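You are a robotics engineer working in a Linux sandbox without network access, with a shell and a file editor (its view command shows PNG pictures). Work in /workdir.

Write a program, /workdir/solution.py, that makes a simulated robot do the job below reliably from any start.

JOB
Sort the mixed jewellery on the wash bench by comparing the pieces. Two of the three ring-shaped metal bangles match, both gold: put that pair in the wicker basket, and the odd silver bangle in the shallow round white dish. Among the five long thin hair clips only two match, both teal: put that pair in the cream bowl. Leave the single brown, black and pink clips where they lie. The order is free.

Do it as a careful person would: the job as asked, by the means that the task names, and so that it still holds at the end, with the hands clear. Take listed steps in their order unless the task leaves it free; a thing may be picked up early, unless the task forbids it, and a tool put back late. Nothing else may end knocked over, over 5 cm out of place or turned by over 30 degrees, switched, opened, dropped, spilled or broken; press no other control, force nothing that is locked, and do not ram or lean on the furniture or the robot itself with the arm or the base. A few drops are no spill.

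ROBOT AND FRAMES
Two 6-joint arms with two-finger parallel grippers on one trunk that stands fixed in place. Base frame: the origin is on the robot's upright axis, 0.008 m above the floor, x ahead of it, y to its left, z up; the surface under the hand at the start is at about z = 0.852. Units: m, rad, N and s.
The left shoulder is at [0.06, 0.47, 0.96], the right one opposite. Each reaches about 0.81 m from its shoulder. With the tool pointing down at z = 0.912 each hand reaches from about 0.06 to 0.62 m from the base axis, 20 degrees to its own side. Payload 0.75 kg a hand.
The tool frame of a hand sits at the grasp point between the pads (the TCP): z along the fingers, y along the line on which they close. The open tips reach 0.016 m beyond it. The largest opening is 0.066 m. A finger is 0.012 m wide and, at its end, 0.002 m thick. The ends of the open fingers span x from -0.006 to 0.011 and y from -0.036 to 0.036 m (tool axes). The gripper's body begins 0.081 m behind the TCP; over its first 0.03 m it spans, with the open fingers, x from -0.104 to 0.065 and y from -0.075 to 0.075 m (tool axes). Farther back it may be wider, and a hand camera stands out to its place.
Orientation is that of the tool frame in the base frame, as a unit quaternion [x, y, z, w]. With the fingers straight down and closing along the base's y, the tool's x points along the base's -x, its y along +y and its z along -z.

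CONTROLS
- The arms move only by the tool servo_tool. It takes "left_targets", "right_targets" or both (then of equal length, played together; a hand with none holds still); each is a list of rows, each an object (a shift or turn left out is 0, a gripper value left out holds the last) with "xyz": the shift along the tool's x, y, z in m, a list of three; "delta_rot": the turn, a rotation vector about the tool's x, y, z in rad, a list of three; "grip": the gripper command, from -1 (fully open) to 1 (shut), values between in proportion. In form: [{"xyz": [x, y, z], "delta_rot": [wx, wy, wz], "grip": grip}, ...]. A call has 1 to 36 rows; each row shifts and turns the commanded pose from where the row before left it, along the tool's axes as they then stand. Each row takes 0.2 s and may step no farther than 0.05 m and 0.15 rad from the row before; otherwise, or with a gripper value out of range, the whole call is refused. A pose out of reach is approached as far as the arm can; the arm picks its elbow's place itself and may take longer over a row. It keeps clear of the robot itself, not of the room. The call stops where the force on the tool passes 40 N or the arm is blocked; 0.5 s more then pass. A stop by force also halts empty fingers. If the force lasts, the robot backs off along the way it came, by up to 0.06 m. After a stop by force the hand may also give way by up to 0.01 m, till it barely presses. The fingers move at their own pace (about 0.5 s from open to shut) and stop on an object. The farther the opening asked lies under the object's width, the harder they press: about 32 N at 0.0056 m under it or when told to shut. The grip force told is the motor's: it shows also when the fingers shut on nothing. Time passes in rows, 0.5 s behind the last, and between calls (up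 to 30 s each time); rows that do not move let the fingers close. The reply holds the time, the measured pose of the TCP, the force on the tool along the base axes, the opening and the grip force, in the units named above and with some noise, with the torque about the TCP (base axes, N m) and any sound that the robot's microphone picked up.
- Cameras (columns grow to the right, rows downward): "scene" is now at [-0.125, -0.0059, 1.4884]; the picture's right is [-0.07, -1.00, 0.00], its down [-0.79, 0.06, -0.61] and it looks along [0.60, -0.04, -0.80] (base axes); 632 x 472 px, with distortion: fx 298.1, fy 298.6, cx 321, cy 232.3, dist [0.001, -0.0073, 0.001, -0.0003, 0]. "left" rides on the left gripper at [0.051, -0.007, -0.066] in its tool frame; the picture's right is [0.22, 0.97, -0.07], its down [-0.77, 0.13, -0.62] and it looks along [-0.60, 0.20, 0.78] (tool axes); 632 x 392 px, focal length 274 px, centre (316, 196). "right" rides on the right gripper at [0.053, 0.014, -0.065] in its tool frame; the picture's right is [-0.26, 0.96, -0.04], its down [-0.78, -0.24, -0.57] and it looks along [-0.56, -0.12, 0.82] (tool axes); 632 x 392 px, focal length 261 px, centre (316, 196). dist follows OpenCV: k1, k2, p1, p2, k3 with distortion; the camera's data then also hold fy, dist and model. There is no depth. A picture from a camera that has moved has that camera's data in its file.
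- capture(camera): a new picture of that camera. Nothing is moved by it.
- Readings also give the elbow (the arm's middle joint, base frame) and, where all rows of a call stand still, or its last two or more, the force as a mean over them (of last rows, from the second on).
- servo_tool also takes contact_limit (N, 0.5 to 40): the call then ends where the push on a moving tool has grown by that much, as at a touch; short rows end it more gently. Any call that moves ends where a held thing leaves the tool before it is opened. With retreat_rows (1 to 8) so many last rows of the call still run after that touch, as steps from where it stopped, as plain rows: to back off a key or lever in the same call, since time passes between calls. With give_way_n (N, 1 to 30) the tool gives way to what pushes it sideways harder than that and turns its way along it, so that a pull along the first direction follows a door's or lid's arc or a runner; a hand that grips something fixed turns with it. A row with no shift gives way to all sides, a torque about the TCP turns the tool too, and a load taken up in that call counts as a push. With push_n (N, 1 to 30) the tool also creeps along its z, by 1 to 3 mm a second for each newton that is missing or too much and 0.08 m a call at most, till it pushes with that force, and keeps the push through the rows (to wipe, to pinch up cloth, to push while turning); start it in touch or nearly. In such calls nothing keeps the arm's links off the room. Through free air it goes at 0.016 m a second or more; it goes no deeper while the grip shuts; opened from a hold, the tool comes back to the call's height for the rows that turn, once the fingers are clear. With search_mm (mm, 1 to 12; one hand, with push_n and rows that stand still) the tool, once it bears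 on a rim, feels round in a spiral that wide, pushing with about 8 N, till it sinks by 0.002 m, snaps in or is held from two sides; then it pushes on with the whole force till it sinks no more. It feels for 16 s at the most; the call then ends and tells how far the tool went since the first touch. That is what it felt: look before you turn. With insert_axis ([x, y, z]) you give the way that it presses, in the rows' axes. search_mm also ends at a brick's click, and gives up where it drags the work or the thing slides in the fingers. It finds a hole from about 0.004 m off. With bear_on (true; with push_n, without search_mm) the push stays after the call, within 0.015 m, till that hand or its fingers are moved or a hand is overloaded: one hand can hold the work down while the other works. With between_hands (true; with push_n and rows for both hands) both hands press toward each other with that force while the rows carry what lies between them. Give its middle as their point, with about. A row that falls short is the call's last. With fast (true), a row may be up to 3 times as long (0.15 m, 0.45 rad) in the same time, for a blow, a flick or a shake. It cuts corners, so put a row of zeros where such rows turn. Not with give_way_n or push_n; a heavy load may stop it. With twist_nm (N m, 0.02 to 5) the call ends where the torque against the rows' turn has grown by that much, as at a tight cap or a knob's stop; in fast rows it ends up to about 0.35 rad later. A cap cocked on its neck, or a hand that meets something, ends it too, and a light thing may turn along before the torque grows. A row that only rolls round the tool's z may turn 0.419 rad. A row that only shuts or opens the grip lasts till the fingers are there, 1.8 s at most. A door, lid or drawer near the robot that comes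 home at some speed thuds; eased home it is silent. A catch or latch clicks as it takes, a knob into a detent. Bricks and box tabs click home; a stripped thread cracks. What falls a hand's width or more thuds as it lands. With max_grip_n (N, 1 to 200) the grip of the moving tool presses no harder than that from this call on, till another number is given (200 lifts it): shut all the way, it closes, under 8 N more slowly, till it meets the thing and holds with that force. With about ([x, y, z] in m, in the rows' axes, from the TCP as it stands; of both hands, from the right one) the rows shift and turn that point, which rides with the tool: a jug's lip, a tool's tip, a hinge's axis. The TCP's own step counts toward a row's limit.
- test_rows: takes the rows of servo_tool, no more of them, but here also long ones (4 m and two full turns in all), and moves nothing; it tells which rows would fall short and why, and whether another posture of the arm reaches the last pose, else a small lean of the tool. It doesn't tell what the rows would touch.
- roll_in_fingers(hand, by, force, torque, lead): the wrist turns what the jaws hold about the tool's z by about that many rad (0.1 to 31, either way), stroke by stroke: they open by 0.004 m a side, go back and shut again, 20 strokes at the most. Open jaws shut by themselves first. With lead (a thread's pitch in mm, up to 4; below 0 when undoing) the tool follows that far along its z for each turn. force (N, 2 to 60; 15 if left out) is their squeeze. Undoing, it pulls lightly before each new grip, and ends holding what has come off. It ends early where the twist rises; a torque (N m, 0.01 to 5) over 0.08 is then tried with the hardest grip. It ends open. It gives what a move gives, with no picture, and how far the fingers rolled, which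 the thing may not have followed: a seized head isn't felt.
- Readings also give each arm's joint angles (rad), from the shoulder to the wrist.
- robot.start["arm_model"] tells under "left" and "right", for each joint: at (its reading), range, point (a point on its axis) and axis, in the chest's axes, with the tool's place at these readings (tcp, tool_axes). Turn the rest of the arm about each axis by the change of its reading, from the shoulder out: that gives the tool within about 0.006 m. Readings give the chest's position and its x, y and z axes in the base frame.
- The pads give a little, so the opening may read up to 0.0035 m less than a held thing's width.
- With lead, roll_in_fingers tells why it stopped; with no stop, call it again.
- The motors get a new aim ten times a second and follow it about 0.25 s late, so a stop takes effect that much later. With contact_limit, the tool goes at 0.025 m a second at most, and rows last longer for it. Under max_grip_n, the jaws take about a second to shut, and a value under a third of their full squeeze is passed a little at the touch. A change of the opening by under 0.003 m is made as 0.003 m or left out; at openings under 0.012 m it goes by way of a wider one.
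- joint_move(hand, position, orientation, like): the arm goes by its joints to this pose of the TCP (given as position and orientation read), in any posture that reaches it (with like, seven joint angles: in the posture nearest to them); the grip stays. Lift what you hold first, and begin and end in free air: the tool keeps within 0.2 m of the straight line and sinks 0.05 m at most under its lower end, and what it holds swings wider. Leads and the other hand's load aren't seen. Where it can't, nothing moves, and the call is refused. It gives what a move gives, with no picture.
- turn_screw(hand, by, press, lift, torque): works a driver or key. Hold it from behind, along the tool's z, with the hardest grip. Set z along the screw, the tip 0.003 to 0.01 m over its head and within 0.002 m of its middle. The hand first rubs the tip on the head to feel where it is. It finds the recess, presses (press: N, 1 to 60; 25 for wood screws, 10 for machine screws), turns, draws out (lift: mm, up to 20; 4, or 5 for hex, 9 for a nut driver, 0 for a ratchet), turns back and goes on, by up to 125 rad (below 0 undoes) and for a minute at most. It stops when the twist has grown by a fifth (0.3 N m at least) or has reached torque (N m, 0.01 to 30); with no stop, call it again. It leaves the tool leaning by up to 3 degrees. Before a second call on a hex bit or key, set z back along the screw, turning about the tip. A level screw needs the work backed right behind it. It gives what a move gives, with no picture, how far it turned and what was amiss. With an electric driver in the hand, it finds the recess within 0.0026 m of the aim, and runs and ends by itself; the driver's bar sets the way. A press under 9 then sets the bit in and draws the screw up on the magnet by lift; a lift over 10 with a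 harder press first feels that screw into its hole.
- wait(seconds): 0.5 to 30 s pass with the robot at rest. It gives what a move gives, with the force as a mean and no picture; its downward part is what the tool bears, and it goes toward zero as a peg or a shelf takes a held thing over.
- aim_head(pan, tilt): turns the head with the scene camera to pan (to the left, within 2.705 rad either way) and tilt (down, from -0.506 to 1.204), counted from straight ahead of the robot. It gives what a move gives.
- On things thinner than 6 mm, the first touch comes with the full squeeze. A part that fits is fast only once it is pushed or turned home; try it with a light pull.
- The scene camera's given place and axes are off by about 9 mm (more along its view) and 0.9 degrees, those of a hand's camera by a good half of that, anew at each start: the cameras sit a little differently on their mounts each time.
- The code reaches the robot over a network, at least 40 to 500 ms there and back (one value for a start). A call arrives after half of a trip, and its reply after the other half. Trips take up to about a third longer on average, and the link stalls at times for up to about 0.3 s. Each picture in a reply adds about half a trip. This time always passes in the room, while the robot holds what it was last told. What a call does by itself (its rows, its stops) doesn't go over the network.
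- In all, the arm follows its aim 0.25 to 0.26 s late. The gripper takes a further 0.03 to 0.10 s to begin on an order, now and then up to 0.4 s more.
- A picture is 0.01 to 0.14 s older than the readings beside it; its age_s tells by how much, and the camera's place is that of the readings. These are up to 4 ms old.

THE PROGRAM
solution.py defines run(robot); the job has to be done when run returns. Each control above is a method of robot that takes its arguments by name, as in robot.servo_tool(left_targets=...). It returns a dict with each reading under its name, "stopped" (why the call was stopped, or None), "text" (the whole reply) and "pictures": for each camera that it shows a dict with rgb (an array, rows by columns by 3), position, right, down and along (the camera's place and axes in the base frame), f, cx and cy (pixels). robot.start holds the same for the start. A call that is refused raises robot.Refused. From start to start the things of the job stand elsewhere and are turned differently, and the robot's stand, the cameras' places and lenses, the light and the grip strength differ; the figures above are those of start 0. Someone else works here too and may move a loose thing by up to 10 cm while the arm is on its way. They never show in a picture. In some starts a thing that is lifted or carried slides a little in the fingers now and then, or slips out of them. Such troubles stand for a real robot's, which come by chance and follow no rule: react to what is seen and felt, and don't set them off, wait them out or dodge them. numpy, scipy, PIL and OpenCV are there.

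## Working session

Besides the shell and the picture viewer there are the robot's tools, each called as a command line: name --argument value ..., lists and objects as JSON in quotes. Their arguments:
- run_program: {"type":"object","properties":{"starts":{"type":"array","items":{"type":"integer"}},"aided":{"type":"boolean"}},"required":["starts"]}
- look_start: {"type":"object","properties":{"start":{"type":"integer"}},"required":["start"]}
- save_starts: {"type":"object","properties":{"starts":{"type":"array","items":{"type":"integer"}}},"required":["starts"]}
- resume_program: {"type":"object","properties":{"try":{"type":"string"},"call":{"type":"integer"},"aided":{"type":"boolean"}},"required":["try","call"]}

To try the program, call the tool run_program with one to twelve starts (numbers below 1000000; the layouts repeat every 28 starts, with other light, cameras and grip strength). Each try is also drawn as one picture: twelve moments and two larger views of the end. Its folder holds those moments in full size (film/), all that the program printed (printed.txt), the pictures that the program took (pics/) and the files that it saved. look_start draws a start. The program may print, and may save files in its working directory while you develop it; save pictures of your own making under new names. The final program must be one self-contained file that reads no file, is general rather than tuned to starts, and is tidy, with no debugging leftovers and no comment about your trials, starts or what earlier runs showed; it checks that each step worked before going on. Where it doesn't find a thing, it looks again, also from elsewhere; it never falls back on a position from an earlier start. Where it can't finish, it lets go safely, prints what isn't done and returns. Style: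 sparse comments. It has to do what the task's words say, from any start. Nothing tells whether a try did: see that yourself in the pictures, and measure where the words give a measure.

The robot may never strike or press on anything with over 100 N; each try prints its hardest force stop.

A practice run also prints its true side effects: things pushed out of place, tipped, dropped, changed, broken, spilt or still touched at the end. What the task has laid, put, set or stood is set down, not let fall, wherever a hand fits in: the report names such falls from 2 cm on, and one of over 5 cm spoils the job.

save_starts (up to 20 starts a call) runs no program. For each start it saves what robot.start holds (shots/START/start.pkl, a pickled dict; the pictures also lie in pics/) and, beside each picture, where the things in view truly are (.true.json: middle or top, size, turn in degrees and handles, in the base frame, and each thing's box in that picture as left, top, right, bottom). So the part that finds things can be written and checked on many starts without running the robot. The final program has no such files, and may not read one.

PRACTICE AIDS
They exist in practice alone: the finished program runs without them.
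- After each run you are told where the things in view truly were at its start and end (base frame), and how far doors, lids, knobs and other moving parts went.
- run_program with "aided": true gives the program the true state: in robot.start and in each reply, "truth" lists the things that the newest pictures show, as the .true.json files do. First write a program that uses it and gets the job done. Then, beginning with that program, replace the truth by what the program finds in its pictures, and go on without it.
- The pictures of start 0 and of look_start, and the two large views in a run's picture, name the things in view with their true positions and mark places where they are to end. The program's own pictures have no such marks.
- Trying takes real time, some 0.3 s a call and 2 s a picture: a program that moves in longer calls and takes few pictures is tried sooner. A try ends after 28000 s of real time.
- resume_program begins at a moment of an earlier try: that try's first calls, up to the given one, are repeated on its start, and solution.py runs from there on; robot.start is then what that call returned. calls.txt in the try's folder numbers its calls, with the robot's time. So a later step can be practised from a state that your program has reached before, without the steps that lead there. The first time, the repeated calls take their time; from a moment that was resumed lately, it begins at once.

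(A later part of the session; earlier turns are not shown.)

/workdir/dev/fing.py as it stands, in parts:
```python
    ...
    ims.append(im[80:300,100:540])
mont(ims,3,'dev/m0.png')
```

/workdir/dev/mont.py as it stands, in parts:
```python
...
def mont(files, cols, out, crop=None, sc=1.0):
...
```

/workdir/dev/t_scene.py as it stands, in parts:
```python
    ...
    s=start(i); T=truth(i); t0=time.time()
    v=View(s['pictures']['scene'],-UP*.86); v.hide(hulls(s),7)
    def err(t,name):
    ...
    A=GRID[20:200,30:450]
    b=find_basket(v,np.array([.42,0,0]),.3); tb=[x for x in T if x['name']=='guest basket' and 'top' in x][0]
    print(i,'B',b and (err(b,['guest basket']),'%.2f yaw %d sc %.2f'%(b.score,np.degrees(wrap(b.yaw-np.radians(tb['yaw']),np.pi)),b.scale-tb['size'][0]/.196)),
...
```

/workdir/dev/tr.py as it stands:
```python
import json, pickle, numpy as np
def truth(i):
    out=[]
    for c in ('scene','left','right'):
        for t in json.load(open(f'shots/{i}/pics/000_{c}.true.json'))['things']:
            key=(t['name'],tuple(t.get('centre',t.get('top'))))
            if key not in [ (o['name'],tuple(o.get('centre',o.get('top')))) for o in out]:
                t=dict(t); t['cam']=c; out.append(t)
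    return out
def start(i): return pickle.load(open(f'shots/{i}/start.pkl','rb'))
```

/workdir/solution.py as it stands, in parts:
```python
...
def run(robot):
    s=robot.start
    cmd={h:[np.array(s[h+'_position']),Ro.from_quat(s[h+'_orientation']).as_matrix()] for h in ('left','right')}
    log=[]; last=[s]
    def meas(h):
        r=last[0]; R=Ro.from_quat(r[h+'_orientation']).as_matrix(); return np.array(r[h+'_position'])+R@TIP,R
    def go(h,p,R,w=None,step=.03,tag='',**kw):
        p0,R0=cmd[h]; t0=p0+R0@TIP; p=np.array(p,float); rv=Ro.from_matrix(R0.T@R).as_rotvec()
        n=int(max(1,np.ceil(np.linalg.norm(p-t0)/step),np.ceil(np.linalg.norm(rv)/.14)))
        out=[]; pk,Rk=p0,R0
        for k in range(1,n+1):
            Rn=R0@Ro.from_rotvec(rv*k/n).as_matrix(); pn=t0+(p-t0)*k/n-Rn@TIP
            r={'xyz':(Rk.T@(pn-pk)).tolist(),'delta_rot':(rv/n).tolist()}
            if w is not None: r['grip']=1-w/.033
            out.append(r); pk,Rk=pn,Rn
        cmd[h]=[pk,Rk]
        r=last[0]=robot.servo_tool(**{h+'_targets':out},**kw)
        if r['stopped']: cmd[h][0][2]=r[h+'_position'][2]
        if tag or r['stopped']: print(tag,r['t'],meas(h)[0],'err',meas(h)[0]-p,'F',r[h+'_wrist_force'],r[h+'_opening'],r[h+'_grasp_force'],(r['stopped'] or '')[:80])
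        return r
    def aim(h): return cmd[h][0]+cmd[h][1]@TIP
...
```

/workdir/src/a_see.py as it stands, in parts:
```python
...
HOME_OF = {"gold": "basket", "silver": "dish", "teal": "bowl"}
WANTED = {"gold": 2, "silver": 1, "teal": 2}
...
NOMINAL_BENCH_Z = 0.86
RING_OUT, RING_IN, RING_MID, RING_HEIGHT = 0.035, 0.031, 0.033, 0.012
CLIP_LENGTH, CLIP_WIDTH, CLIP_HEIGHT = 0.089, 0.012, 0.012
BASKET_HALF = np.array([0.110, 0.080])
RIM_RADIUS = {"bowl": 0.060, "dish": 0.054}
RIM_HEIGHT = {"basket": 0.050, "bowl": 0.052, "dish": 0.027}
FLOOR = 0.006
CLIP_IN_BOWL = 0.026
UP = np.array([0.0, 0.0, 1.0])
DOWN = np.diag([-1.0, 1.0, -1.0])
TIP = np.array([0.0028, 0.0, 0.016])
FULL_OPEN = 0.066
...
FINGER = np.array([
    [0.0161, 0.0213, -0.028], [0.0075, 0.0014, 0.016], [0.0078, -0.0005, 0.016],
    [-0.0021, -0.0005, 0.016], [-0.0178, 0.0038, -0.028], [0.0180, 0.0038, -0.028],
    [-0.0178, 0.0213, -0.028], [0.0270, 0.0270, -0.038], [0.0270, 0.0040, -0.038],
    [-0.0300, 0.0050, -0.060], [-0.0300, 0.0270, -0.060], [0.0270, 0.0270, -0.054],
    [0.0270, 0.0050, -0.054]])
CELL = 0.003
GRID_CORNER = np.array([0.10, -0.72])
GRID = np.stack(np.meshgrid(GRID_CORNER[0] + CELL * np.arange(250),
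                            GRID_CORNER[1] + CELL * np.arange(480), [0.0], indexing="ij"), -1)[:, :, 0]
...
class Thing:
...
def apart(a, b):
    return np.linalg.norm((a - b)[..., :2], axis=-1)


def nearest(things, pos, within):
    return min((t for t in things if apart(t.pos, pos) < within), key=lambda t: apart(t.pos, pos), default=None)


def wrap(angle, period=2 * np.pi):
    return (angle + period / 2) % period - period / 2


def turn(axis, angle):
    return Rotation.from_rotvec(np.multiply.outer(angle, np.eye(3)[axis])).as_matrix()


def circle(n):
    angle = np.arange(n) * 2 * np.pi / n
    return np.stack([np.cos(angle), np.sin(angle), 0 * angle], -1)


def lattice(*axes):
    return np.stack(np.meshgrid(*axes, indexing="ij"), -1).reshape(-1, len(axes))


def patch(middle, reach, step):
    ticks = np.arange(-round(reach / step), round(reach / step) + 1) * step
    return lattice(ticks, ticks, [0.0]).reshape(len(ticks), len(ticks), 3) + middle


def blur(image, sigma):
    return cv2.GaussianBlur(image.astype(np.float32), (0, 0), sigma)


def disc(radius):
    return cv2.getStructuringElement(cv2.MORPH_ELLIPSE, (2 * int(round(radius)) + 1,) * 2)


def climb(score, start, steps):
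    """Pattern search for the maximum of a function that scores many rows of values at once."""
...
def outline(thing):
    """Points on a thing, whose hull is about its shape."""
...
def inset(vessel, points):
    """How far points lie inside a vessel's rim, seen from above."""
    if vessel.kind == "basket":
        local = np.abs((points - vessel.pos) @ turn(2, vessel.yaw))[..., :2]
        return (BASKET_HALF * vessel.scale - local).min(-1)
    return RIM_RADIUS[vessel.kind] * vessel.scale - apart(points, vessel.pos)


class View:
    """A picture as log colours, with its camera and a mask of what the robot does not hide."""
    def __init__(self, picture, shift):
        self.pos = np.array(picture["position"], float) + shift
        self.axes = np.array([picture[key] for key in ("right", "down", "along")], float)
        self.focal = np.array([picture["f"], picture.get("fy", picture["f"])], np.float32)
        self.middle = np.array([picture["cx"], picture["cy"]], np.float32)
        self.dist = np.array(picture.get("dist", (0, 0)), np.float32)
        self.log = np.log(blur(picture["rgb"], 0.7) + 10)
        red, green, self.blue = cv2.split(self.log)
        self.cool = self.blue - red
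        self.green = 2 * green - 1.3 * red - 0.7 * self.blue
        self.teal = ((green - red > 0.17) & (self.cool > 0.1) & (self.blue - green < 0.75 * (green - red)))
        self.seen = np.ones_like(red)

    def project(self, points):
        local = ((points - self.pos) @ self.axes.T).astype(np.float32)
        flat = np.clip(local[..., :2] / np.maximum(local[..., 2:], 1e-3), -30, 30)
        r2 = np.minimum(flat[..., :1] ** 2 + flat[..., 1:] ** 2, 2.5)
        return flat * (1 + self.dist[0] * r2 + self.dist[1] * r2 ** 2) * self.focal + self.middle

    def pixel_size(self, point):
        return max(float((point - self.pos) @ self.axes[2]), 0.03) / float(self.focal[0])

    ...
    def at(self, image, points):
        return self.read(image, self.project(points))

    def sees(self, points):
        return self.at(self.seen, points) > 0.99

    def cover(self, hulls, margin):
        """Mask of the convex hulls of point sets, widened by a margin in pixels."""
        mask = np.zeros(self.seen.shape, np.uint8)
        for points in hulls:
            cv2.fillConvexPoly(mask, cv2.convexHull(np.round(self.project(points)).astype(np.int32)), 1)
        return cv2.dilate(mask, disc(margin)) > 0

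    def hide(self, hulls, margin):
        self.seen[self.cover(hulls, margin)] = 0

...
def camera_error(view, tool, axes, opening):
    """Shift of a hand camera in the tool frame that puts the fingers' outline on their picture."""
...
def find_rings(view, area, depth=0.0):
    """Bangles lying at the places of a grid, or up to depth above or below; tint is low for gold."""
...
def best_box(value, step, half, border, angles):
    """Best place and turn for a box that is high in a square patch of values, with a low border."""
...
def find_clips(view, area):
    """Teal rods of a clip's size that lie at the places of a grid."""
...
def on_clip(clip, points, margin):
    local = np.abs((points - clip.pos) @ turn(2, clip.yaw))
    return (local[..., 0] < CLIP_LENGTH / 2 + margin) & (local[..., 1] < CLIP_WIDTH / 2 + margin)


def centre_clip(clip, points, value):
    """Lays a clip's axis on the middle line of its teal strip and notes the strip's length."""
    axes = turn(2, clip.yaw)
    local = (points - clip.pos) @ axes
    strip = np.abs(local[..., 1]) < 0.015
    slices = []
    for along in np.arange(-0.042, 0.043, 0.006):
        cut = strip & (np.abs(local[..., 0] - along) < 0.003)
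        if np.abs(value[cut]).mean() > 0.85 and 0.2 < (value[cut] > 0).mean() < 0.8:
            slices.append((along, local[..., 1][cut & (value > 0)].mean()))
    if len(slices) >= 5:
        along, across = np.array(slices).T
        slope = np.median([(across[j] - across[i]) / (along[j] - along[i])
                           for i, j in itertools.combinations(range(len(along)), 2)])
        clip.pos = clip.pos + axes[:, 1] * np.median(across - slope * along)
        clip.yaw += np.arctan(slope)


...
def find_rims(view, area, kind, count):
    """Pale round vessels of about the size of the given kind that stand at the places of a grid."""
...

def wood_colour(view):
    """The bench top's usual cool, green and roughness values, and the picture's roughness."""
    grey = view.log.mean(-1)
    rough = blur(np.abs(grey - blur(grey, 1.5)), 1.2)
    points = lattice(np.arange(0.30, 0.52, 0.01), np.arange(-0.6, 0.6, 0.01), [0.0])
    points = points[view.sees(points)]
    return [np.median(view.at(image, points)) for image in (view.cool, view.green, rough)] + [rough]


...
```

```bash
cd /workdir; cat > dev/t_bask.py <<'E'
import sys,glob,time; sys.path[:0]=['dev','src']
from tr import *; from mont import *
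from a_see import *
ims=[]
V=lambda a,lo,hi: cv2.cvtColor(np.clip((a-lo)/(hi-lo)*255,0,255).astype('u1'),cv2.COLOR_GRAY2BGR)
for i in (1,4,5,8,9,11,13,17,19,22):
    s=start(i); v=View(s['pictures']['scene'],-UP*.86)
    tb=[x for x in truth(i) if x['name']=='guest basket' and 'top' in x][0]
    P=patch(np.array([*tb['top'][:2],.025]),.2,.0025)[::-1,::-1]
    cool,green,smooth,rough=wood_colour(v)
    g=np.log(s['pictures']['scene']['rgb'].astype('f4').mean(-1)+10)
    r2=blur(np.abs(blur(g,.5)-blur(g,1.3)),1.5); sm=np.quantile(v.at(r2,GRID[70:140,50:430]),.3)
    print(i,'%.3f %.3f'%(smooth,sm))
    ims+=[v.at(s['pictures']['scene']['rgb'],P).astype('u1')[...,::-1],V(v.at(np.log(rough/smooth),P),0,2.5),V(v.at(np.log(r2/sm),P),0,2.5),V(v.at(blur(v.cool,1)-cool,P),-.5,.5),V(v.at(blur(v.green,1)-green,P),-.25,.25)]
mont(ims,10,'dev/m0.png')
E
python3 dev/t_bask.py
```

```text
1 0.023 0.017
4 0.021 0.013
5 0.024 0.016
8 0.023 0.017
9 0.022 0.014
11 0.018 0.012
13 0.025 0.017
17 0.020 0.014
19 0.022 0.015
22 0.018 0.013
```

View /workdir/dev/m0.png

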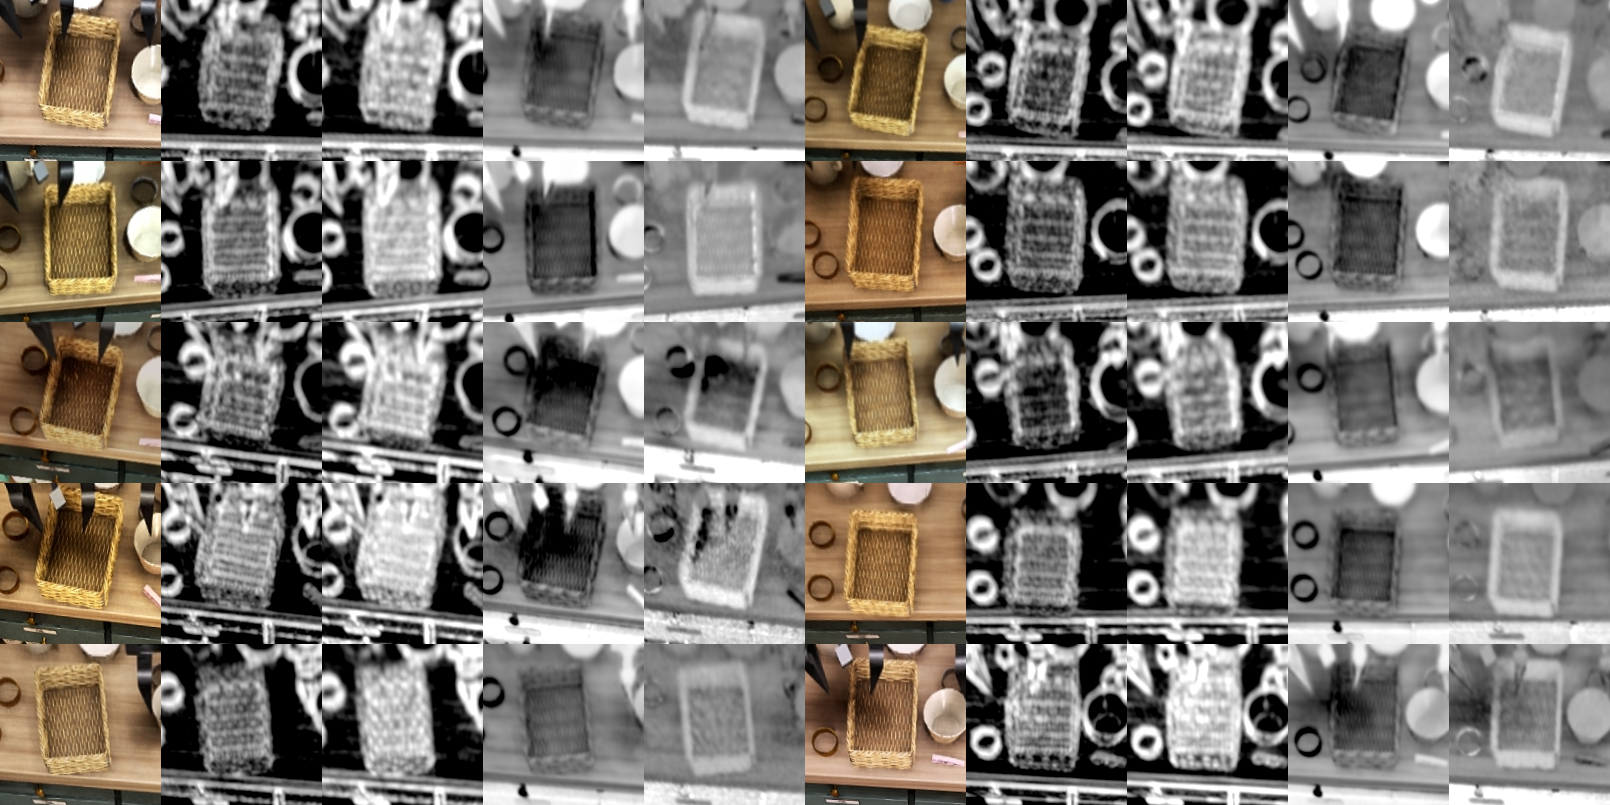

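```bash
cd /workdir; python3 - <<'E'
s=open('src/a_see.py').read()
i=s.index('def wood_colour')
s=s[:i]+'''class Wood:
    """Where a scene picture shows bare bench top, and how its colours depart from that wood."""

    def __init__(self, view):
        grey = view.log.mean(-1)
        rough = blur(np.abs(grey - blur(grey, 1.0)), 1.5)
        cool, green = blur(view.cool, 0.8), blur(view.green, 1.0)
        rows, columns = np.indices(grey.shape) / 300.0
        terms = np.dstack([1 + 0 * grey, grey, rows, columns, columns ** 2])
        points = lattice(np.arange(0.28, 0.54, 0.008), np.arange(-0.65, 0.65, 0.008), [0.0])
        picked = tuple(view.project(points[view.sees(points)]).astype(int).T[::-1])
        self.rough = np.log(rough / np.quantile(rough[picked], 0.3) + 1e-3)
        plain = (self.rough[picked] < 0.4) & (np.abs(cool[picked] - np.median(cool[picked])) < 0.25)
        usual = plain
        for _ in range(3):
            self.cool, self.green = (image - terms @ np.linalg.lstsq(terms[picked][usual], image[picked][usual], rcond=None)[0]
                                     for image in (cool, green))
            self.bare = (np.abs(self.cool) < 0.12) & (np.abs(self.green) < 0.11)
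            usual = plain & self.bare[picked]
        self.bare &= self.rough < 1.5
        smooth = view.at(self.bare & (self.rough < 0.7), GRID) > 0.5
        labels, _ = ndimage.label(cv2.morphologyEx(smooth.astype(np.uint8), cv2.MORPH_OPEN, disc(0.03 / CELL)))
        wide = np.isin(labels, 1 + np.flatnonzero(np.bincount(labels[60:].ravel())[1:] * CELL ** 2 > 0.01))
        self.top = np.zeros(wide.shape, np.uint8)
        if wide.any():
            cv2.fillConvexPoly(self.top, cv2.convexHull(np.argwhere(wide)[:, ::-1].astype(np.int32)), 1)
        self.top = np.maximum.accumulate(cv2.dilate(self.top, disc(0.012 / CELL)), 0) > 0

    def carries(self, thing):
        return bool(self.top[cell_of(thing.pos)])


def cell_of(points):
    index = np.round((points[..., :2] - GRID_CORNER) / CELL).astype(int)
    return np.clip(index[..., 0], 0, GRID.shape[0] - 1), np.clip(index[..., 1], 0, GRID.shape[1] - 1)


def basket_match(view, fits):
    """How well baskets (x, y, yaw, scale) match the border of a straw-coloured shape."""
    ticks = np.linspace(-0.75, 0.75, 16)
    rim = np.vstack([lattice(ticks, [-1, 1], [0]), lattice([-1, 1], ticks, [0])])
    axes, place, scale = turn(2, -fits[:, 2]), fits[:, None, :3] * [1, 1, 0], fits[:, 3, None, None]
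    outward = np.trunc(rim) @ axes
    top = place + scale * ((rim * [*BASKET_HALF, 0]) @ axes + UP * (RIM_HEIGHT["basket"] - 0.003))
    wall_shows = ((view.pos - top) * outward).sum(-1, keepdims=True) > 0.15 * view.pos[2]
    border = np.where(wall_shows, top * [1, 1, 0] - 0.007 * outward, top)
    straw = np.dstack([view.green - 0.5 * view.cool, view.seen])
    inner, outer = (view.at(straw, border + outward * by) for by in (-0.005, 0.005))
    seen = inner[..., 1] * outer[..., 1] > 0.98
    return (np.tanh((inner[..., 0] - outer[..., 0]) / 0.15) * seen).mean(1) / np.maximum(seen.mean(1), 0.25)


def find_basket(view, wood):
    """The basket in a scene picture: a rough, warm-coloured box on the smooth wood."""
    wicker = np.clip(np.minimum((wood.rough - 0.7) / 0.3, (0.08 - blur(wood.cool, 1.5)) / 0.06), -1, 1)
    middle = np.array([0.42, 0.0, RIM_HEIGHT["basket"] / 2])
    value = view.at(wicker * view.seen, patch(middle, 0.55, 0.005))
    score, offset, yaw = best_box(value, 0.005, BASKET_HALF + [0.02, 0.005], 0.025, np.radians(np.arange(-90, 90, 5)))
    if score < 0.35:
        return None
    unit, ticks = np.array([1, 1, 8, 8]), np.arange(-3, 4) * 0.006
    starts = np.r_[(middle + offset)[:2], yaw, 1] + lattice(ticks * 1.3, ticks, ticks, ticks[2:5]) * unit
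    fit, score = climb(lambda fits: basket_match(view, fits) - 3 * (fits[:, 3] - 1) ** 2,
                       starts[basket_match(view, starts).argmax()], (0.003 * unit, 0.001 * unit))
    return Thing("basket", fit[:3] * [1, 1, 0], fit[2], fit[3], score)


def clutter_heights(view, wood, known):
    """A cautious height map of all else: thin shapes lie flat, broad ones may stand as tall as they look."""
    other = ~wood.bare & ~view.cover([outline(thing) for thing in known], 3)
    heights = 0.018 * cv2.morphologyEx((view.at(other, GRID + UP * 0.006) > 0.5).astype(np.uint8), cv2.MORPH_OPEN, disc(1))
    solid = (other & (wood.cool > 0.1)).astype(np.uint8)
    solid = cv2.morphologyEx(solid, cv2.MORPH_OPEN, disc(0.011 / view.pixel_size(np.array([0.55, 0, 0]))))
    solid = cv2.dilate(solid, np.ones((7, 3), np.uint8), anchor=(1, 6))
    standing = np.ones(heights.shape, bool)
    for level in np.arange(0.0, 0.161, 0.008):
        standing &= view.at(solid, GRID + UP * level) > 0.5
        heights[standing] = np.maximum(heights[standing], level)
    return heights * cv2.erode(wood.top.astype(np.uint8), disc(0.015 / CELL))


class Bench:
    """What is known to lie where."""

    def __init__(self):
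        self.vessels = {}
        self.loose = []
        self.stored = []
        self.clutter = np.zeros(GRID.shape[:2])

    def read(self, view):
        wood = Wood(view)
        for kind, vessel in dict(self.round_vessels(view, wood), basket=find_basket(view, wood)).items():
            if vessel:
                self.move_vessel(vessel)
        rings = [ring for ring in find_rings(view, GRID[20:215]) if ring.score > 0.6]
        clips = [clip for clip in find_clips(view, GRID) if clip.score > 0.42 and not self.stands_up(view, clip)]
        pieces = [piece for piece in rings + clips if wood.carries(piece)]
        self.clutter = clutter_heights(view, wood, pieces + list(self.vessels.values()))
        mouths = view.cover([outline(vessel) for vessel in self.vessels.values() if vessel.kind != "basket"], 0)
        self.loose = [piece for piece in pieces if view.at(mouths, piece.pos) < 0.5 and not self.is_home(piece)]
        self.compare_bangles()

    def round_vessels(self, view, wood):
        found = {}
        for kind in set(RIM_RADIUS) & set(self.vessels):
            rims = find_rims(view, patch(self.vessels[kind].pos, 0.11, 0.006), kind, 3)
            found.update({kind: rim for rim in rims[:1] if rim.score > 0.7 and apart(rim.pos, self.vessels[kind].pos) < 0.11})
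        if set(RIM_RADIUS) <= set(self.vessels):
            return found
        rims = [rim for rim in find_rims(view, GRID[20:225:2, ::2], "bowl", 10) if rim.score > 0.7 and wood.carries(rim)]
        pair = rims[:1] + [rim for rim in rims if apart(rim.pos, rims[0].pos) > 0.07][:1]
        if len(pair) < 2:
            return {}
        # The bowl is the wider and the creamier of the two.
        dish, bowl = sorted(pair, key=lambda rim: rim.scale - 2 * rim.tint)
        return {"bowl": bowl, **{"dish": rim for rim in find_rims(view, patch(dish.pos, 0.06, 0.006), "dish", 1)}}

    def move_vessel(self, vessel):
        for piece in self.stored:
            if HOME_OF[piece.kind] == vessel.kind:
                piece.pos = piece.pos + vessel.pos - self.vessels[vessel.kind].pos
        self.vessels[vessel.kind] = vessel

    def stands_up(self, view, clip):
        """Whether a teal streak is rather one of the things that stand along the back."""
        ray = clip.pos - view.pos
        back = max((vessel.pos[0] for vessel in self.vessels.values()), default=0.6)
        upright = abs(wrap(np.arctan2(ray[1], ray[0]) - clip.yaw, np.pi)) < 0.3
        return clip.pos[0] > max(back, 0.55) + (0.0 if upright else 0.08)

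    def compare_bangles(self):
        """Of the bangles still to sort, the least yellow is the silver one."""
        rings = [piece for piece in self.loose if piece.kind != "teal"]
        if len(rings) == self.missing("gold") + self.missing("silver"):
            for rank, ring in enumerate(sorted(rings, key=lambda ring: ring.tint)):
                ring.kind = "gold" if rank < self.missing("gold") else "silver"

    def missing(self, kind):
        return max(0, WANTED[kind] - sum(piece.kind == kind for piece in self.stored))

    def is_home(self, piece):
        home = self.vessels.get(HOME_OF[piece.kind])
        return bool(home and inset(home, piece.pos) > 0.025)

    def heights(self, without=None):
        heights = self.clutter.copy()
        for kind, vessel in self.vessels.items():
            depth = inset(vessel, GRID)
            wall = {"basket": (0.012, 0.015), "bowl": (0.002, 0.024), "dish": (0.002, 0.017)}[kind]
            heights[depth > -0.001] = np.interp(depth, wall, (RIM_HEIGHT[kind] * vessel.scale, FLOOR))[depth > -0.001]
        for piece in self.loose + self.stored:
            if piece is not without:
                on = on_clip(piece, GRID, 0.001) if piece.kind == "teal" else np.abs(apart(GRID, piece.pos) - RING_MID) < 0.003
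                heights[on] = np.maximum(heights[on], piece.pos[2] + RING_HEIGHT)
        return heights
'''
s=s.replace("if np.abs(value[cut]).mean() > 0.85 and","if cut.any() and np.abs(value[cut]).mean() > 0.85 and")
open('src/a_see.py','w').write(s)
E
cat > src/b_plan.py <<'E'


HOVER = 0.028
STAND_OFF = 0.08


@dataclass
class Hold:
    """How a piece sits in the hand: its pose seen from the fingertips, in tool axes."""
    kind: str
    pitch: float
    offset: np.ndarray

    def points(self):
        return outline(Thing(self.kind, np.zeros(3))) @ (turn(1, self.pitch) @ DOWN).T + self.offset


@dataclass
class Grasp:
    arm: "Arm"
    tip: np.ndarray  # in the piece's frame, as are the axes
    axes: np.ndarray
    opening: float
    hold: Hold
    cost: float

    def pose(self, piece):
        return piece.pos + turn(2, piece.yaw) @ self.tip, turn(2, piece.yaw) @ self.axes


class Space:
    """Signed distance to all that stands on the bench around a place."""

    def __init__(self, heights, middle):
        points = patch(middle * [1, 1, 0], 0.2, CELL)
        heights = heights[cell_of(points)]
        solid = np.where(heights > FLOOR + 0.001, heights, -1)[..., None] > CELL * np.arange(64)
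        solid[0, 0, 0] = True
        self.corner = points[0, 0]
        self.field = CELL * np.where(solid, 0.5 - ndimage.distance_transform_edt(solid),
                                     ndimage.distance_transform_edt(~solid) - 0.5).astype(np.float32)

    def clearance(self, tips, axes, points):
        index = (tips[:, :, None] + axes @ points.T - self.corner[:, None]) / CELL
        return ndimage.map_coordinates(self.field, index.swapaxes(0, 1), order=1, cval=0.1).min(1)


def crowding(clearance):
    return (np.maximum(0, 0.012 - clearance) / 0.006) ** 2 + 0.4 * np.maximum(0, 1 - clearance / 0.03)


def tool_axes(yaw, pitch, roll):
    """Fingers down, pitched about their closing line (camera underneath) and rolled across it."""
    return turn(2, yaw) @ DOWN @ turn(0, roll) @ turn(1, -pitch)


def stand_off(tip, axes):
    return tip - STAND_OFF * axes[..., 2] + 0.012 * UP


def plan_release(arm, hold, spots, space):
    """The cheapest pose (cost, tip, axes) from which a held piece settles on one of the spots."""
    ring = hold.kind != "teal"
    yaw, slope, roll, lift, spot = lattice(
        np.radians(np.arange(0, 360, 15)), np.radians([0, -8, 8]), np.radians([0, -8, 8, -16, 16]),
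        [0.002, 0.006, 0.010, 0.014, 0.020], np.arange(len(spots))).T
    axes = tool_axes(yaw, hold.pitch + slope, roll)
    fall = lift + (RING_OUT * np.hypot(slope, roll) if ring else 0.3 * CLIP_LENGTH * np.abs(slope))
    tips = spots[spot.astype(int)] + UP * fall[:, None] - axes @ hold.offset
    cost = arm.strain(tips + HOVER * UP, axes) + (fall / 0.009) ** 2 + (np.hypot(slope, roll) / 0.4) ** 2
    body, piece = arm.body(release_opening(hold.kind)), hold.points()
    best = (np.inf, None, None)
    order = np.argsort(cost)
    for batch in np.array_split(order, len(order) // 400 + 1):
        if cost[batch[0]] >= best[0]:
            break
        room = np.minimum(space.clearance(tips[batch], axes[batch], body),
                          space.clearance(tips[batch], axes[batch], piece) + 0.006)
        total = cost[batch] + crowding(room)
        if total.min() < best[0]:
            best = (total.min(), tips[batch[total.argmin()]], axes[batch[total.argmin()]])
    return best


def grasp_options(arm, piece, space):
    """The cheapest grasp for each way of holding a piece: a bangle by its wall, a clip across its middle."""
    ring = piece.kind != "teal"
    yaw, roll = lattice(np.radians(np.arange(0, 360, 15 if ring else 180)), np.radians([0, -8, 8, -16, 16, -24, 24])).T
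    offsets = lattice([0], [-RING_MID, RING_MID], [0]) if ring else lattice([0, -0.01, 0.01, -0.02, 0.02, -0.03, 0.03], [0], [0])
    frame = turn(2, piece.yaw)
    options = []
    for offset, pitch in itertools.product(offsets, np.radians([0, -10, 10, -20, 20, 28, 35, 41, 47])):
        axes = tool_axes(yaw, pitch + 0 * yaw, roll)
        # A pitched finger bears on a bangle's wall behind its tip.
        to_piece = offset - [0.008 * np.sin(pitch) * ring, 0, 0]
        corner = 0.005 * abs(np.sin(pitch))
        grasps = []
        for opening in ((0.026, 0.020) if ring else (0.032, 0.023)):
            rise = corner + (opening / 2 + 0.002) * np.abs(np.sin(roll))
            lateral = np.outer((rise - 0.006) * np.tan(roll), [0, 1, 0])
            tips = (turn(2, yaw) @ (lateral - to_piece)[..., None])[..., 0] + UP * rise[:, None]
            placed, turned, body = piece.pos + tips @ frame.T, frame @ axes, arm.body(opening)
            room = np.min([space.clearance(at, turned, body)
                           for at in (placed, placed + HOVER * UP, stand_off(placed, turned))], 0)
            room = np.minimum(room, placed[:, 2] + (turned[:, 2] @ body[body[:, 2] < -0.06].T).min(1))
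            cost = (arm.strain(placed + HOVER * UP, turned) + crowding(room) + (pitch / 0.65) ** 2 + (roll / 0.3) ** 2
                    + (offset[0] / 0.025) ** 2 + 0.5 * (opening < 0.025))
            hold = Hold(piece.kind, pitch, turn(1, pitch) @ DOWN @ (to_piece - UP * corner))
            grasps.append(Grasp(arm, tips[cost.argmin()], axes[cost.argmin()], opening, hold, cost.min()))
        options.append(min(grasps, key=lambda grasp: grasp.cost))
    return [grasp for grasp in options if np.isfinite(grasp.cost)]


def plan_transfer(arms, piece, spots, heights):
    """The grasp that is cheapest together with its release on one of the spots, or None."""
    here, there = Space(heights, piece.pos), Space(heights, spots.mean(0))
    options = [grasp for arm in arms for grasp in grasp_options(arm, piece, here)]
    best = None
    for grasp in sorted(options, key=lambda grasp: grasp.cost):
        if best and grasp.cost >= best.cost:
            break
        grasp.cost += plan_release(grasp.arm, grasp.hold, spots, there)[0]
        if grasp.cost < (best.cost if best else np.inf):
            best = grasp
    return best


def release_opening(kind):
    return 0.020 if kind == "teal" else 0.014


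def resting_spots(vessel, occupied):
    """Where a piece may come to rest in a vessel; the first of a pair leaves room for the second."""
    if vessel.kind == "basket":
        local = lattice(np.array([-0.044, 0.044]) * vessel.scale, [0, -0.012, 0.012], [FLOOR])
        return vessel.pos + local @ turn(2, vessel.yaw).T
    if vessel.kind == "bowl":
        return vessel.pos + UP * CLIP_IN_BOWL + (circle(6) * 0.011 if occupied else np.zeros((1, 3)))
    return vessel.pos[None] + UP * FLOOR


class Blocked(Exception):
    """A move ended before its goal."""


class Arm:
    """One arm, moved by the point between its fingertips, in the bench frame."""

    def __init__(self, robot, side, origin):
        self.robot, self.side, self.origin = robot, side, origin
        model = robot.start["arm_model"][side]
        shoulder, elbow, wrist = np.array(model["point"])[[1, 3, 5]]
        self.shoulder = shoulder + robot.start["chest position"]
        self.span = np.linalg.norm(elbow - shoulder) + np.linalg.norm(wrist - elbow)
        self.hand = np.linalg.norm(model["tcp"] - wrist) + TIP[2]
        self.note(robot.start)
        self.aim = (self.tcp, self.axes)
        camera = View(robot.start["pictures"][side], 0)
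        self.camera_axes = camera.axes @ self.axes
        self.camera_pos = (camera.pos - self.tcp) @ self.axes
        self.camera_shift = np.zeros(3)
        self.hold = None
        self.parked = False

    def note(self, reply):
        self.tcp = np.array(reply[self.side + "_position"])
        self.axes = Rotation.from_quat(reply[self.side + "_orientation"]).as_matrix()
        self.opening = reply[self.side + "_opening"]
        self.push = reply[self.side + "_wrist_force"][2]

    @property
    def tip(self):
        return self.tcp + self.axes @ TIP - self.origin

    @property
    def aimed_tip(self):
        return self.aim[0] + self.aim[1] @ TIP - self.origin

    def body(self, opening):
        """Points on the hand's surface in tool axes, seen from between the fingertips."""
        parts = []
        for back in (0, 0.007, 0.014, 0.022, 0.031, 0.042, 0.054, 0.07):
            width, thickness = min(0.005 + 0.36 * back, 0.026), min(0.002 + 0.45 * back, 0.027)
            parts.append(lattice([-width, 0, width], np.array([-1, 1]) * (opening / 2 + thickness), [-back]))
            parts.append(lattice([-width, width], np.array([-1, 1]) * (opening / 2 + 0.08 * back), [-back]))
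        camera = self.camera_pos + self.camera_shift - 0.009 * self.camera_axes[2] - TIP
        parts += [lattice([-0.023, 0.02], np.linspace(-0.075, 0.075, 7), [-0.092]),
                  lattice([-0.035, 0.032], np.linspace(-0.075, 0.075, 5), [-0.118]),
                  lattice([-0.11, -0.085, -0.06], [-0.025, 0.025], [-0.112]),
                  lattice([-0.035, 0.035], [-0.035, 0.035], [-0.16, -0.21]),
                  camera + lattice(*[[-0.009, 0.009]] * 3) @ self.camera_axes]
        return np.vstack(parts)

    def to_wrist(self, tips, axes):
        return tips + self.origin - self.hand * axes[..., 2] - self.shoulder

    def strain(self, tips, axes):
        """Cost of poses for the arm: it grows toward the joints' limits and is infinite beyond."""
        wrist = self.to_wrist(tips, axes)
        stretch = np.linalg.norm(wrist, axis=1)
        heading = np.arctan2(wrist[:, 1], wrist[:, 0])
        slope = np.arcsin(wrist[:, 2] / stretch) - np.arccos(np.minimum(stretch / self.span, 1))
        forearm = (turn(2, heading) @ turn(1, -slope))[..., 0]
        bend = np.arccos(np.clip((forearm * axes[..., 2]).sum(1), -1, 1))
        hinge = np.cross(forearm, axes[..., 2])
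        twist = np.abs(np.arctan2((hinge * axes[..., 0]).sum(1), (hinge * axes[..., 1]).sum(1)))
        able = (stretch < self.span - 0.008) & (bend > 0.3) & (bend < 2.1) & (twist < 2.7)
        return np.where(able, (np.maximum(0, stretch - self.span + 0.04) / 0.025) ** 2 + 0.08 * twist ** 2, np.inf)

    def coordinates(self, tip, axes):
        """A pose as tip, lean and yaw, with the yaw on the side that the wrist can turn to."""
        hinge = np.cross(-UP, axes[:, 2])
        lean = hinge * np.arccos(np.clip(-axes[2, 2], -1, 1)) / max(np.linalg.norm(hinge), 1e-9)
        level = Rotation.from_rotvec(-lean).as_matrix() @ axes @ DOWN
        wrist = self.to_wrist(tip, axes)
        heading = np.arctan2(wrist[1], wrist[0])
        return np.r_[tip, lean, heading + wrap(np.arctan2(level[1, 0], level[0, 0]) - heading)]

    def within_reach(self, tip, axes):
        wrist = self.to_wrist(tip, axes)
        farthest = np.sqrt(max((self.span - 0.004) ** 2 - wrist[2] ** 2, 0.01))
        return tip - wrist * [1, 1, 0] * max(0.0, 1 - farthest / np.hypot(*wrist[:2]))

    def send(self, poses, opening=None):
        rows = []
        for tip, axes in poses:
            tcp = tip + self.origin - axes @ TIP
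            spin = Rotation.from_matrix(self.aim[1].T @ axes).as_rotvec()
            count = int(max(np.linalg.norm(tcp - self.aim[0]) / 0.045, np.linalg.norm(spin) / 0.148)) + 1
            for k in range(count):
                facing = self.aim[1] @ Rotation.from_rotvec(spin * k / count).as_matrix()
                rows.append({"xyz": ((tcp - self.aim[0]) @ facing / count).tolist(), "delta_rot": (spin / count).tolist()})
            self.aim = (tcp, axes)
        if opening is not None:
            rows = [dict(row, grip=float(np.clip(1 - 2 * opening / FULL_OPEN, -1, 1))) for row in rows]
        self.parked = False
        for first in range(0, len(rows), 36):
            reply = self.robot.servo_tool(**{self.side + "_targets": rows[first:first + 36]})
            self.note(reply)
            if reply["stopped"]:
                self.aim = (self.tcp, self.axes)
                raise Blocked(reply["stopped"])

    def move(self, tip, axes, opening=None, over=None, step=0.03):
        """Goes straight to a pose, or, given a height map, over whatever stands in the way."""
        start, end = self.coordinates(self.aimed_tip, self.aim[1]), self.coordinates(tip, axes)
        count = int(max(np.linalg.norm((end - start)[:3]) / step, np.linalg.norm((end - start)[3:]) / 0.13)) + 1
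        path = np.linspace(start, end, count + 1)
        tips, turns = path[:, :3], Rotation.from_rotvec(path[:, 3:6]).as_matrix() @ turn(2, path[:, 6]) @ DOWN
        poses = list(zip(tips, turns))[1:]
        if over is not None:
            body = self.body(max(self.opening, opening or 0))
            points = tips[:, None] + np.vstack([body, self.hold.points() if self.hold else body]) @ turns.swapaxes(1, 2)
            lift = (cv2.dilate(over, disc(0.012 / CELL))[cell_of(points)] + 0.028 - points[..., 2]).max(1)
            lift = np.maximum(ndimage.maximum_filter1d(lift, 3), 0)
            if lift.any():
                poses = list(zip(tips + UP * lift[:, None], turns)) + poses[-1:]
        self.send([(self.within_reach(*pose), pose[1]) for pose in poses], opening)

    def shift(self, by, opening=None):
        self.send([(self.aimed_tip + by, self.aim[1])], opening)

    def centre(self, tip):
        """Works off the sideways lag of the soft joints."""
        for _ in range(3):
            error = (tip - self.tip) * [1, 1, 0]
            if np.linalg.norm(error) < 0.0015 or apart(self.aimed_tip + error, tip) > 0.02:
                break
            self.shift(error)

    def lower(self, tip, beyond):
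        """Steps down to a place, or as far beyond it, and ends bearing lightly on whatever it meets."""
        stalled, free_push = 0.0, None
        for _ in range(30):
            height = self.tip[2]
            if height < tip[2] - beyond + 0.001:
                break
            step = float(np.clip(height - tip[2] - 0.005, 0.0025, 0.008))
            drift = np.clip(0.6 * (tip - self.tip) * [1, 1, 0], -0.002, 0.002) * (stalled == 0)
            self.shift(drift - UP * step)
            sunk = height - self.tip[2]
            if sunk > 0.5 * step and (free_push is None or self.push < free_push + 6):
                stalled, free_push = 0.0, self.push
                continue
            stalled += max(step - sunk, 0.001)
            if free_push is None:
                met = stalled > 0.018 or self.push > 22
            else:
                met = stalled > 0.008 or self.push - free_push > (3 if stalled > 0.0035 else 9)
            if met:
                self.shift(UP * 0.8 * stalled)
                return True
        return False

    def grip(self, opening, sink=0.0):
        self.send([(self.aimed_tip - UP * sink * part, self.aim[1]) for part in (0, 1, 1)], opening)

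    def look(self):
        """A hand camera picture in the bench frame, with the fingers masked."""
        picture = self.robot.capture(camera=self.side)["pictures"][self.side]
        view = View(picture, self.axes @ self.camera_shift - self.origin)
        self.tcp = np.array(picture["position"]) - self.axes @ self.camera_pos
        view.hide([self.tcp - self.origin + ((FINGER + [0, self.opening / 2, 0]) * [1, side, 1]) @ self.axes.T
                   for side in (1, -1)], 4)
        return view

    def calibrate(self):
        """Finds how the hand camera really sits from where it sees the open fingers."""
        best = 0.0
        for _ in range(3):
            self.grip(FULL_OPEN)
            view = View(self.robot.capture(camera=self.side)["pictures"][self.side], 0)
            shift, score = camera_error(view, self.tcp, self.axes, self.opening)
            dev("calibrate", self.side, shift, score)  # DEV
            if score > best:
                best, self.camera_shift, self.camera_pos = score, shift, (view.pos - self.tcp) @ self.axes
            if score > 0.4:
                break
            self.shift(np.array([-0.025, 0.0, 0.0]))
E
cat > src/c_job.py <<'E'


class Sorter:
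    def __init__(self, robot):
        self.robot = robot
        self.origin = UP * NOMINAL_BENCH_Z
        self.arms = [Arm(robot, side, self.origin) for side in ("left", "right")]
        self.bench = Bench()
        self.failures = []

    def run(self):
        self.robot.aim_head(pan=0.0, tilt=0.85)
        for arm in self.arms:
            self.park(arm)
            arm.calibrate()
            arm.parked = True
        for _ in range(24):
            try:
                self.survey()
                piece = self.next_piece() or self.search()
                if not piece:
                    break
                if not self.transfer(piece):
                    self.failures.append(piece.pos)
            except Blocked as reason:
                print("A move ended early:", reason)
                self.recover()

    def park(self, arm):
        if not arm.parked:
            tip = np.array([0.25, 0.45 * np.sign(arm.shoulder[1]), 0.21]) - self.origin * [1, 1, 0]
            arm.move(tip, DOWN, None if arm.hold else FULL_OPEN, over=self.bench.heights(), step=0.04)
            arm.parked = True

    def scene(self):
        view = View(self.robot.capture(camera="scene")["pictures"]["scene"], -UP * NOMINAL_BENCH_Z)
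        for arm in self.arms:
            if not arm.parked:
                body = arm.body(arm.opening)
                parts = [body[body[:, 2] > -0.071], body[body[:, 2] < -0.069]] + ([arm.hold.points()] if arm.hold else [])
                view.hide([arm.tip + part @ arm.axes.T for part in parts], 3)
        return view

    def survey(self):
        for arm in self.arms:
            self.park(arm)
        for pan, tilt in ((0.25, 0.95), (-0.25, 0.75), (0.0, 0.85)):
            self.bench.read(self.scene())
            if len(self.bench.vessels) == 3:
                break
            self.robot.aim_head(pan=pan, tilt=tilt)
        dev("survey", *self.bench.vessels.values(), *self.bench.loose)  # DEV

    def setbacks(self, piece):
        return sum(apart(piece.pos, place) < 0.025 for place in self.failures)

    def next_piece(self):
        pieces = [piece for piece in self.bench.loose
                  if HOME_OF[piece.kind] in self.bench.vessels and self.setbacks(piece) < 4 and self.bench.missing(piece.kind)]
        return min(pieces, default=None,
                   key=lambda piece: (self.setbacks(piece) // 2, ["gold", "teal", "silver"].index(piece.kind), -piece.score))

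    def search(self):
        """Looks with the hands where the scene camera sees badly, till a piece that is still missing shows."""
        vessels = self.bench.vessels
        spots = [vessels[kind].pos + [ahead, 0, 0] for kind, ahead in (("bowl", 0.085), ("basket", 0.14)) if kind in vessels]
        spots += [vessel.pos for vessel in vessels.values()] + list(lattice([0.33, 0.48], [-0.4, -0.2, 0.25, 0.45], [0.0]))
        for spot in spots:
            if not any(self.bench.missing(kind) and HOME_OF[kind] in vessels for kind in WANTED):
                break
            view = self.look_down_on(spot)
            area = patch(spot, 0.13, CELL)
            found = [ring for ring in find_rings(view, area, 0.01) if ring.score > 0.5]
            found += [clip for clip in find_clips(view, area) if clip.score > 0.45 and not self.bench.stands_up(view, clip)]
            dev("search", spot, *found)  # DEV
            self.bench.loose += [piece for piece in found
                                 if not self.bench.is_home(piece) and not nearest(self.bench.loose, piece.pos, 0.025)]
            if self.next_piece():
                break
        return self.next_piece()

    def look_down_on(self, spot):
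        """A hand camera picture of a place, from as steeply above as an arm can get."""
        yaw, pitch = np.radians(lattice(np.arange(0, 360, 20), np.arange(-50, 31, 10))).T
        axes = tool_axes(yaw, pitch, 0 * yaw)
        sight = axes @ [-0.3, 0, 0.954]
        options = []
        for arm in self.arms:
            tips = spot + sight * 0.23 / sight[:, 2:] - axes @ (arm.camera_pos - TIP)
            cost = arm.strain(tips, axes) + 10 * (1 + sight[:, 2])
            options.append((cost.min(), arm, tips[cost.argmin()], axes[cost.argmin()]))
        _, arm, tip, axes = min(options, key=lambda option: option[0])
        self.clear_way(arm)
        arm.move(tip, axes, FULL_OPEN, over=self.bench.heights())
        return arm.look()

    def clear_way(self, arm):
        for other in self.arms:
            if other is not arm:
                self.park(other)

    def spots_for(self, kind):
        return resting_spots(self.bench.vessels[HOME_OF[kind]], self.bench.missing(kind) < WANTED[kind])

    def transfer(self, piece):
        grasp = self.approach(piece)
        return bool(grasp) and self.pick(piece, grasp) and self.place(grasp.arm)

    @staticmethod
    def spot(view, piece, reach, depth=0.0):
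        """The piece as a picture shows it near its expected place, or None."""
        area = patch(piece.pos, reach, CELL if reach > 0.04 else 0.002)
        if piece.kind == "teal":
            found = [clip for clip in find_clips(view, patch(piece.pos, reach + 0.05, CELL))]
        else:
            found = [ring for ring in find_rings(view, area, depth) if ring.score > 0.4]
        dev("spot", *found)  # DEV
        return min((other for other in found if apart(other.pos, piece.pos) < reach), default=None,
                   key=lambda other: apart(other.pos, piece.pos) - 0.1 * other.score
                   + 0.05 * abs(wrap(other.yaw - piece.yaw, np.pi)))

    def register(self, piece, seen):
        """Shifts the bench frame so that a thing lies where the hand camera has just seen it."""
        self.origin += seen.pos - piece.pos
        piece.yaw += wrap(seen.yaw - piece.yaw, np.pi)
        dev("register", seen.pos - piece.pos, self.origin)  # DEV

    def approach(self, piece):
        """Brings a hand over a piece and sights it there; gives the grasp, or None."""
        for _ in range(4):
            heights = self.bench.heights(without=piece)
            grasp = plan_transfer(self.arms, piece, self.spots_for(piece.kind), heights)
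            if not grasp:
                return None
            arm = grasp.arm
            dev("grasp", piece, arm.side, np.degrees(grasp.hold.pitch), np.degrees(np.arcsin(grasp.axes[2, 1])), grasp.opening, grasp.cost)  # DEV
            self.clear_way(arm)
            tip, axes = grasp.pose(piece)
            arm.move(stand_off(tip, axes), axes, grasp.opening, over=heights)
            seen = self.spot(arm.look(), piece, 0.05, 0.015)
            if not seen:
                return None
            off = apart(seen.pos, piece.pos)
            if off > 0.012:
                # Either the cameras disagree or the piece has been moved; the scene camera tells which.
                again = self.spot(self.scene(), piece, 0.07)
                if again and apart(again.pos, piece.pos) > 0.008:
                    return None
            self.register(piece, seen)
            if off < 0.012:
                return grasp
        return None

    def pick(self, piece, grasp):
        arm = grasp.arm
        tip, axes = grasp.pose(piece)
        arm.move(tip + HOVER * UP, axes, step=0.02)
        for _ in range(3):
            arm.centre(tip)
            seen = self.spot(arm.look(), piece, 0.02, 0.01)
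            if not seen:
                self.withdraw(arm)
                return False
            self.register(piece, seen)
            tip, axes = grasp.pose(piece)
            if apart(tip, arm.tip) < 0.004:
                break
        arm.move(arm.aimed_tip, axes)
        met = arm.lower(tip, 0.015)
        dev("touch", met, arm.tip - tip)  # DEV
        if met and abs(arm.tip[2] - tip[2]) < 0.009:
            self.origin[2] += arm.tip[2] - tip[2]
        width = CLIP_WIDTH if piece.kind == "teal" else RING_OUT - RING_IN
        arm.grip(0.0, sink=(grasp.opening - width) / 2 * abs(axes[2, 1]))
        dev("shut", arm.opening)  # DEV
        if not 0.3 * width < arm.opening < width + 0.008:
            arm.grip(grasp.opening)
            self.withdraw(arm)
            return False
        arm.hold = grasp.hold
        self.bench.loose.remove(piece)
        self.withdraw(arm)
        return self.holds(arm)

    def holds(self, arm):
        dev("holds", arm.opening)  # DEV
        if arm.hold and arm.opening < 0.0012:
            arm.hold = None
        return bool(arm.hold)

    @staticmethod
    def withdraw(arm):
        tip, axes = arm.aimed_tip, arm.aim[1]
        rise = [tip + UP * height for height in (0.01, 0.022, HOVER + 0.01)]
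        back = np.linspace(rise[-1], stand_off(tip, axes) + 0.01 * UP, 4)[1:]
        arm.send([(arm.within_reach(point, axes), axes) for point in rise + list(back)])

    def place(self, arm):
        kind = arm.hold.kind
        for _ in range(4):
            vessel, heights, spots = self.bench.vessels[HOME_OF[kind]], self.bench.heights(), self.spots_for(kind)
            cost, tip, axes = plan_release(arm, arm.hold, spots, Space(heights, spots.mean(0)))
            if tip is None:
                break
            dev("release", cost, tip + axes @ arm.hold.offset - vessel.pos, np.degrees(np.arcsin(axes[2, :2])))  # DEV
            arm.move(stand_off(tip, axes), axes, over=heights)
            if not self.holds(arm):
                return False
            if self.sight_vessel(arm, vessel):
                arm.move(tip + HOVER * UP, axes, step=0.02)
                arm.centre(tip)
                self.sight_vessel(arm, vessel)
                arm.centre(tip)
                resting = Thing(kind, (tip + axes @ arm.hold.offset) * [1, 1, 0] + UP * spots[0, 2], np.arctan2(-axes[0, 1], axes[1, 1]))
                self.set_down(arm, tip, 0.012 if vessel.kind == "basket" else 0.0)
                return self.confirm(arm, resting)
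            self.survey()
        return False

    def sight_vessel(self, arm, vessel):
        """Checks that a vessel still stands where it was seen, and lines up on its rim."""
        if vessel.kind == "basket":
            match = basket_match(self.scene(), np.array([[*vessel.pos[:2], vessel.yaw, vessel.scale]]))[0]
            dev("basket", match, vessel.score)  # DEV
            return match > 0.55 * vessel.score
        view = arm.look()
        rims = find_rims(view, patch(vessel.pos, 0.03, 0.005), vessel.kind, 2)
        dev("rim", *rims)  # DEV
        seen = nearest(rims[:1], vessel.pos, 0.025)
        if seen:
            self.register(vessel, seen)
        return bool(seen)

    def set_down(self, arm, tip, beyond):
        met = arm.lower(tip, beyond)
        dev("set", met, arm.tip - tip)  # DEV
        kind, arm.hold = arm.hold.kind, None
        arm.grip(release_opening(kind))
        self.withdraw(arm)

    def confirm(self, arm, resting):
        arm.grip(FULL_OPEN)
        seen = self.spot(arm.look(), resting, 0.035, 0.01)
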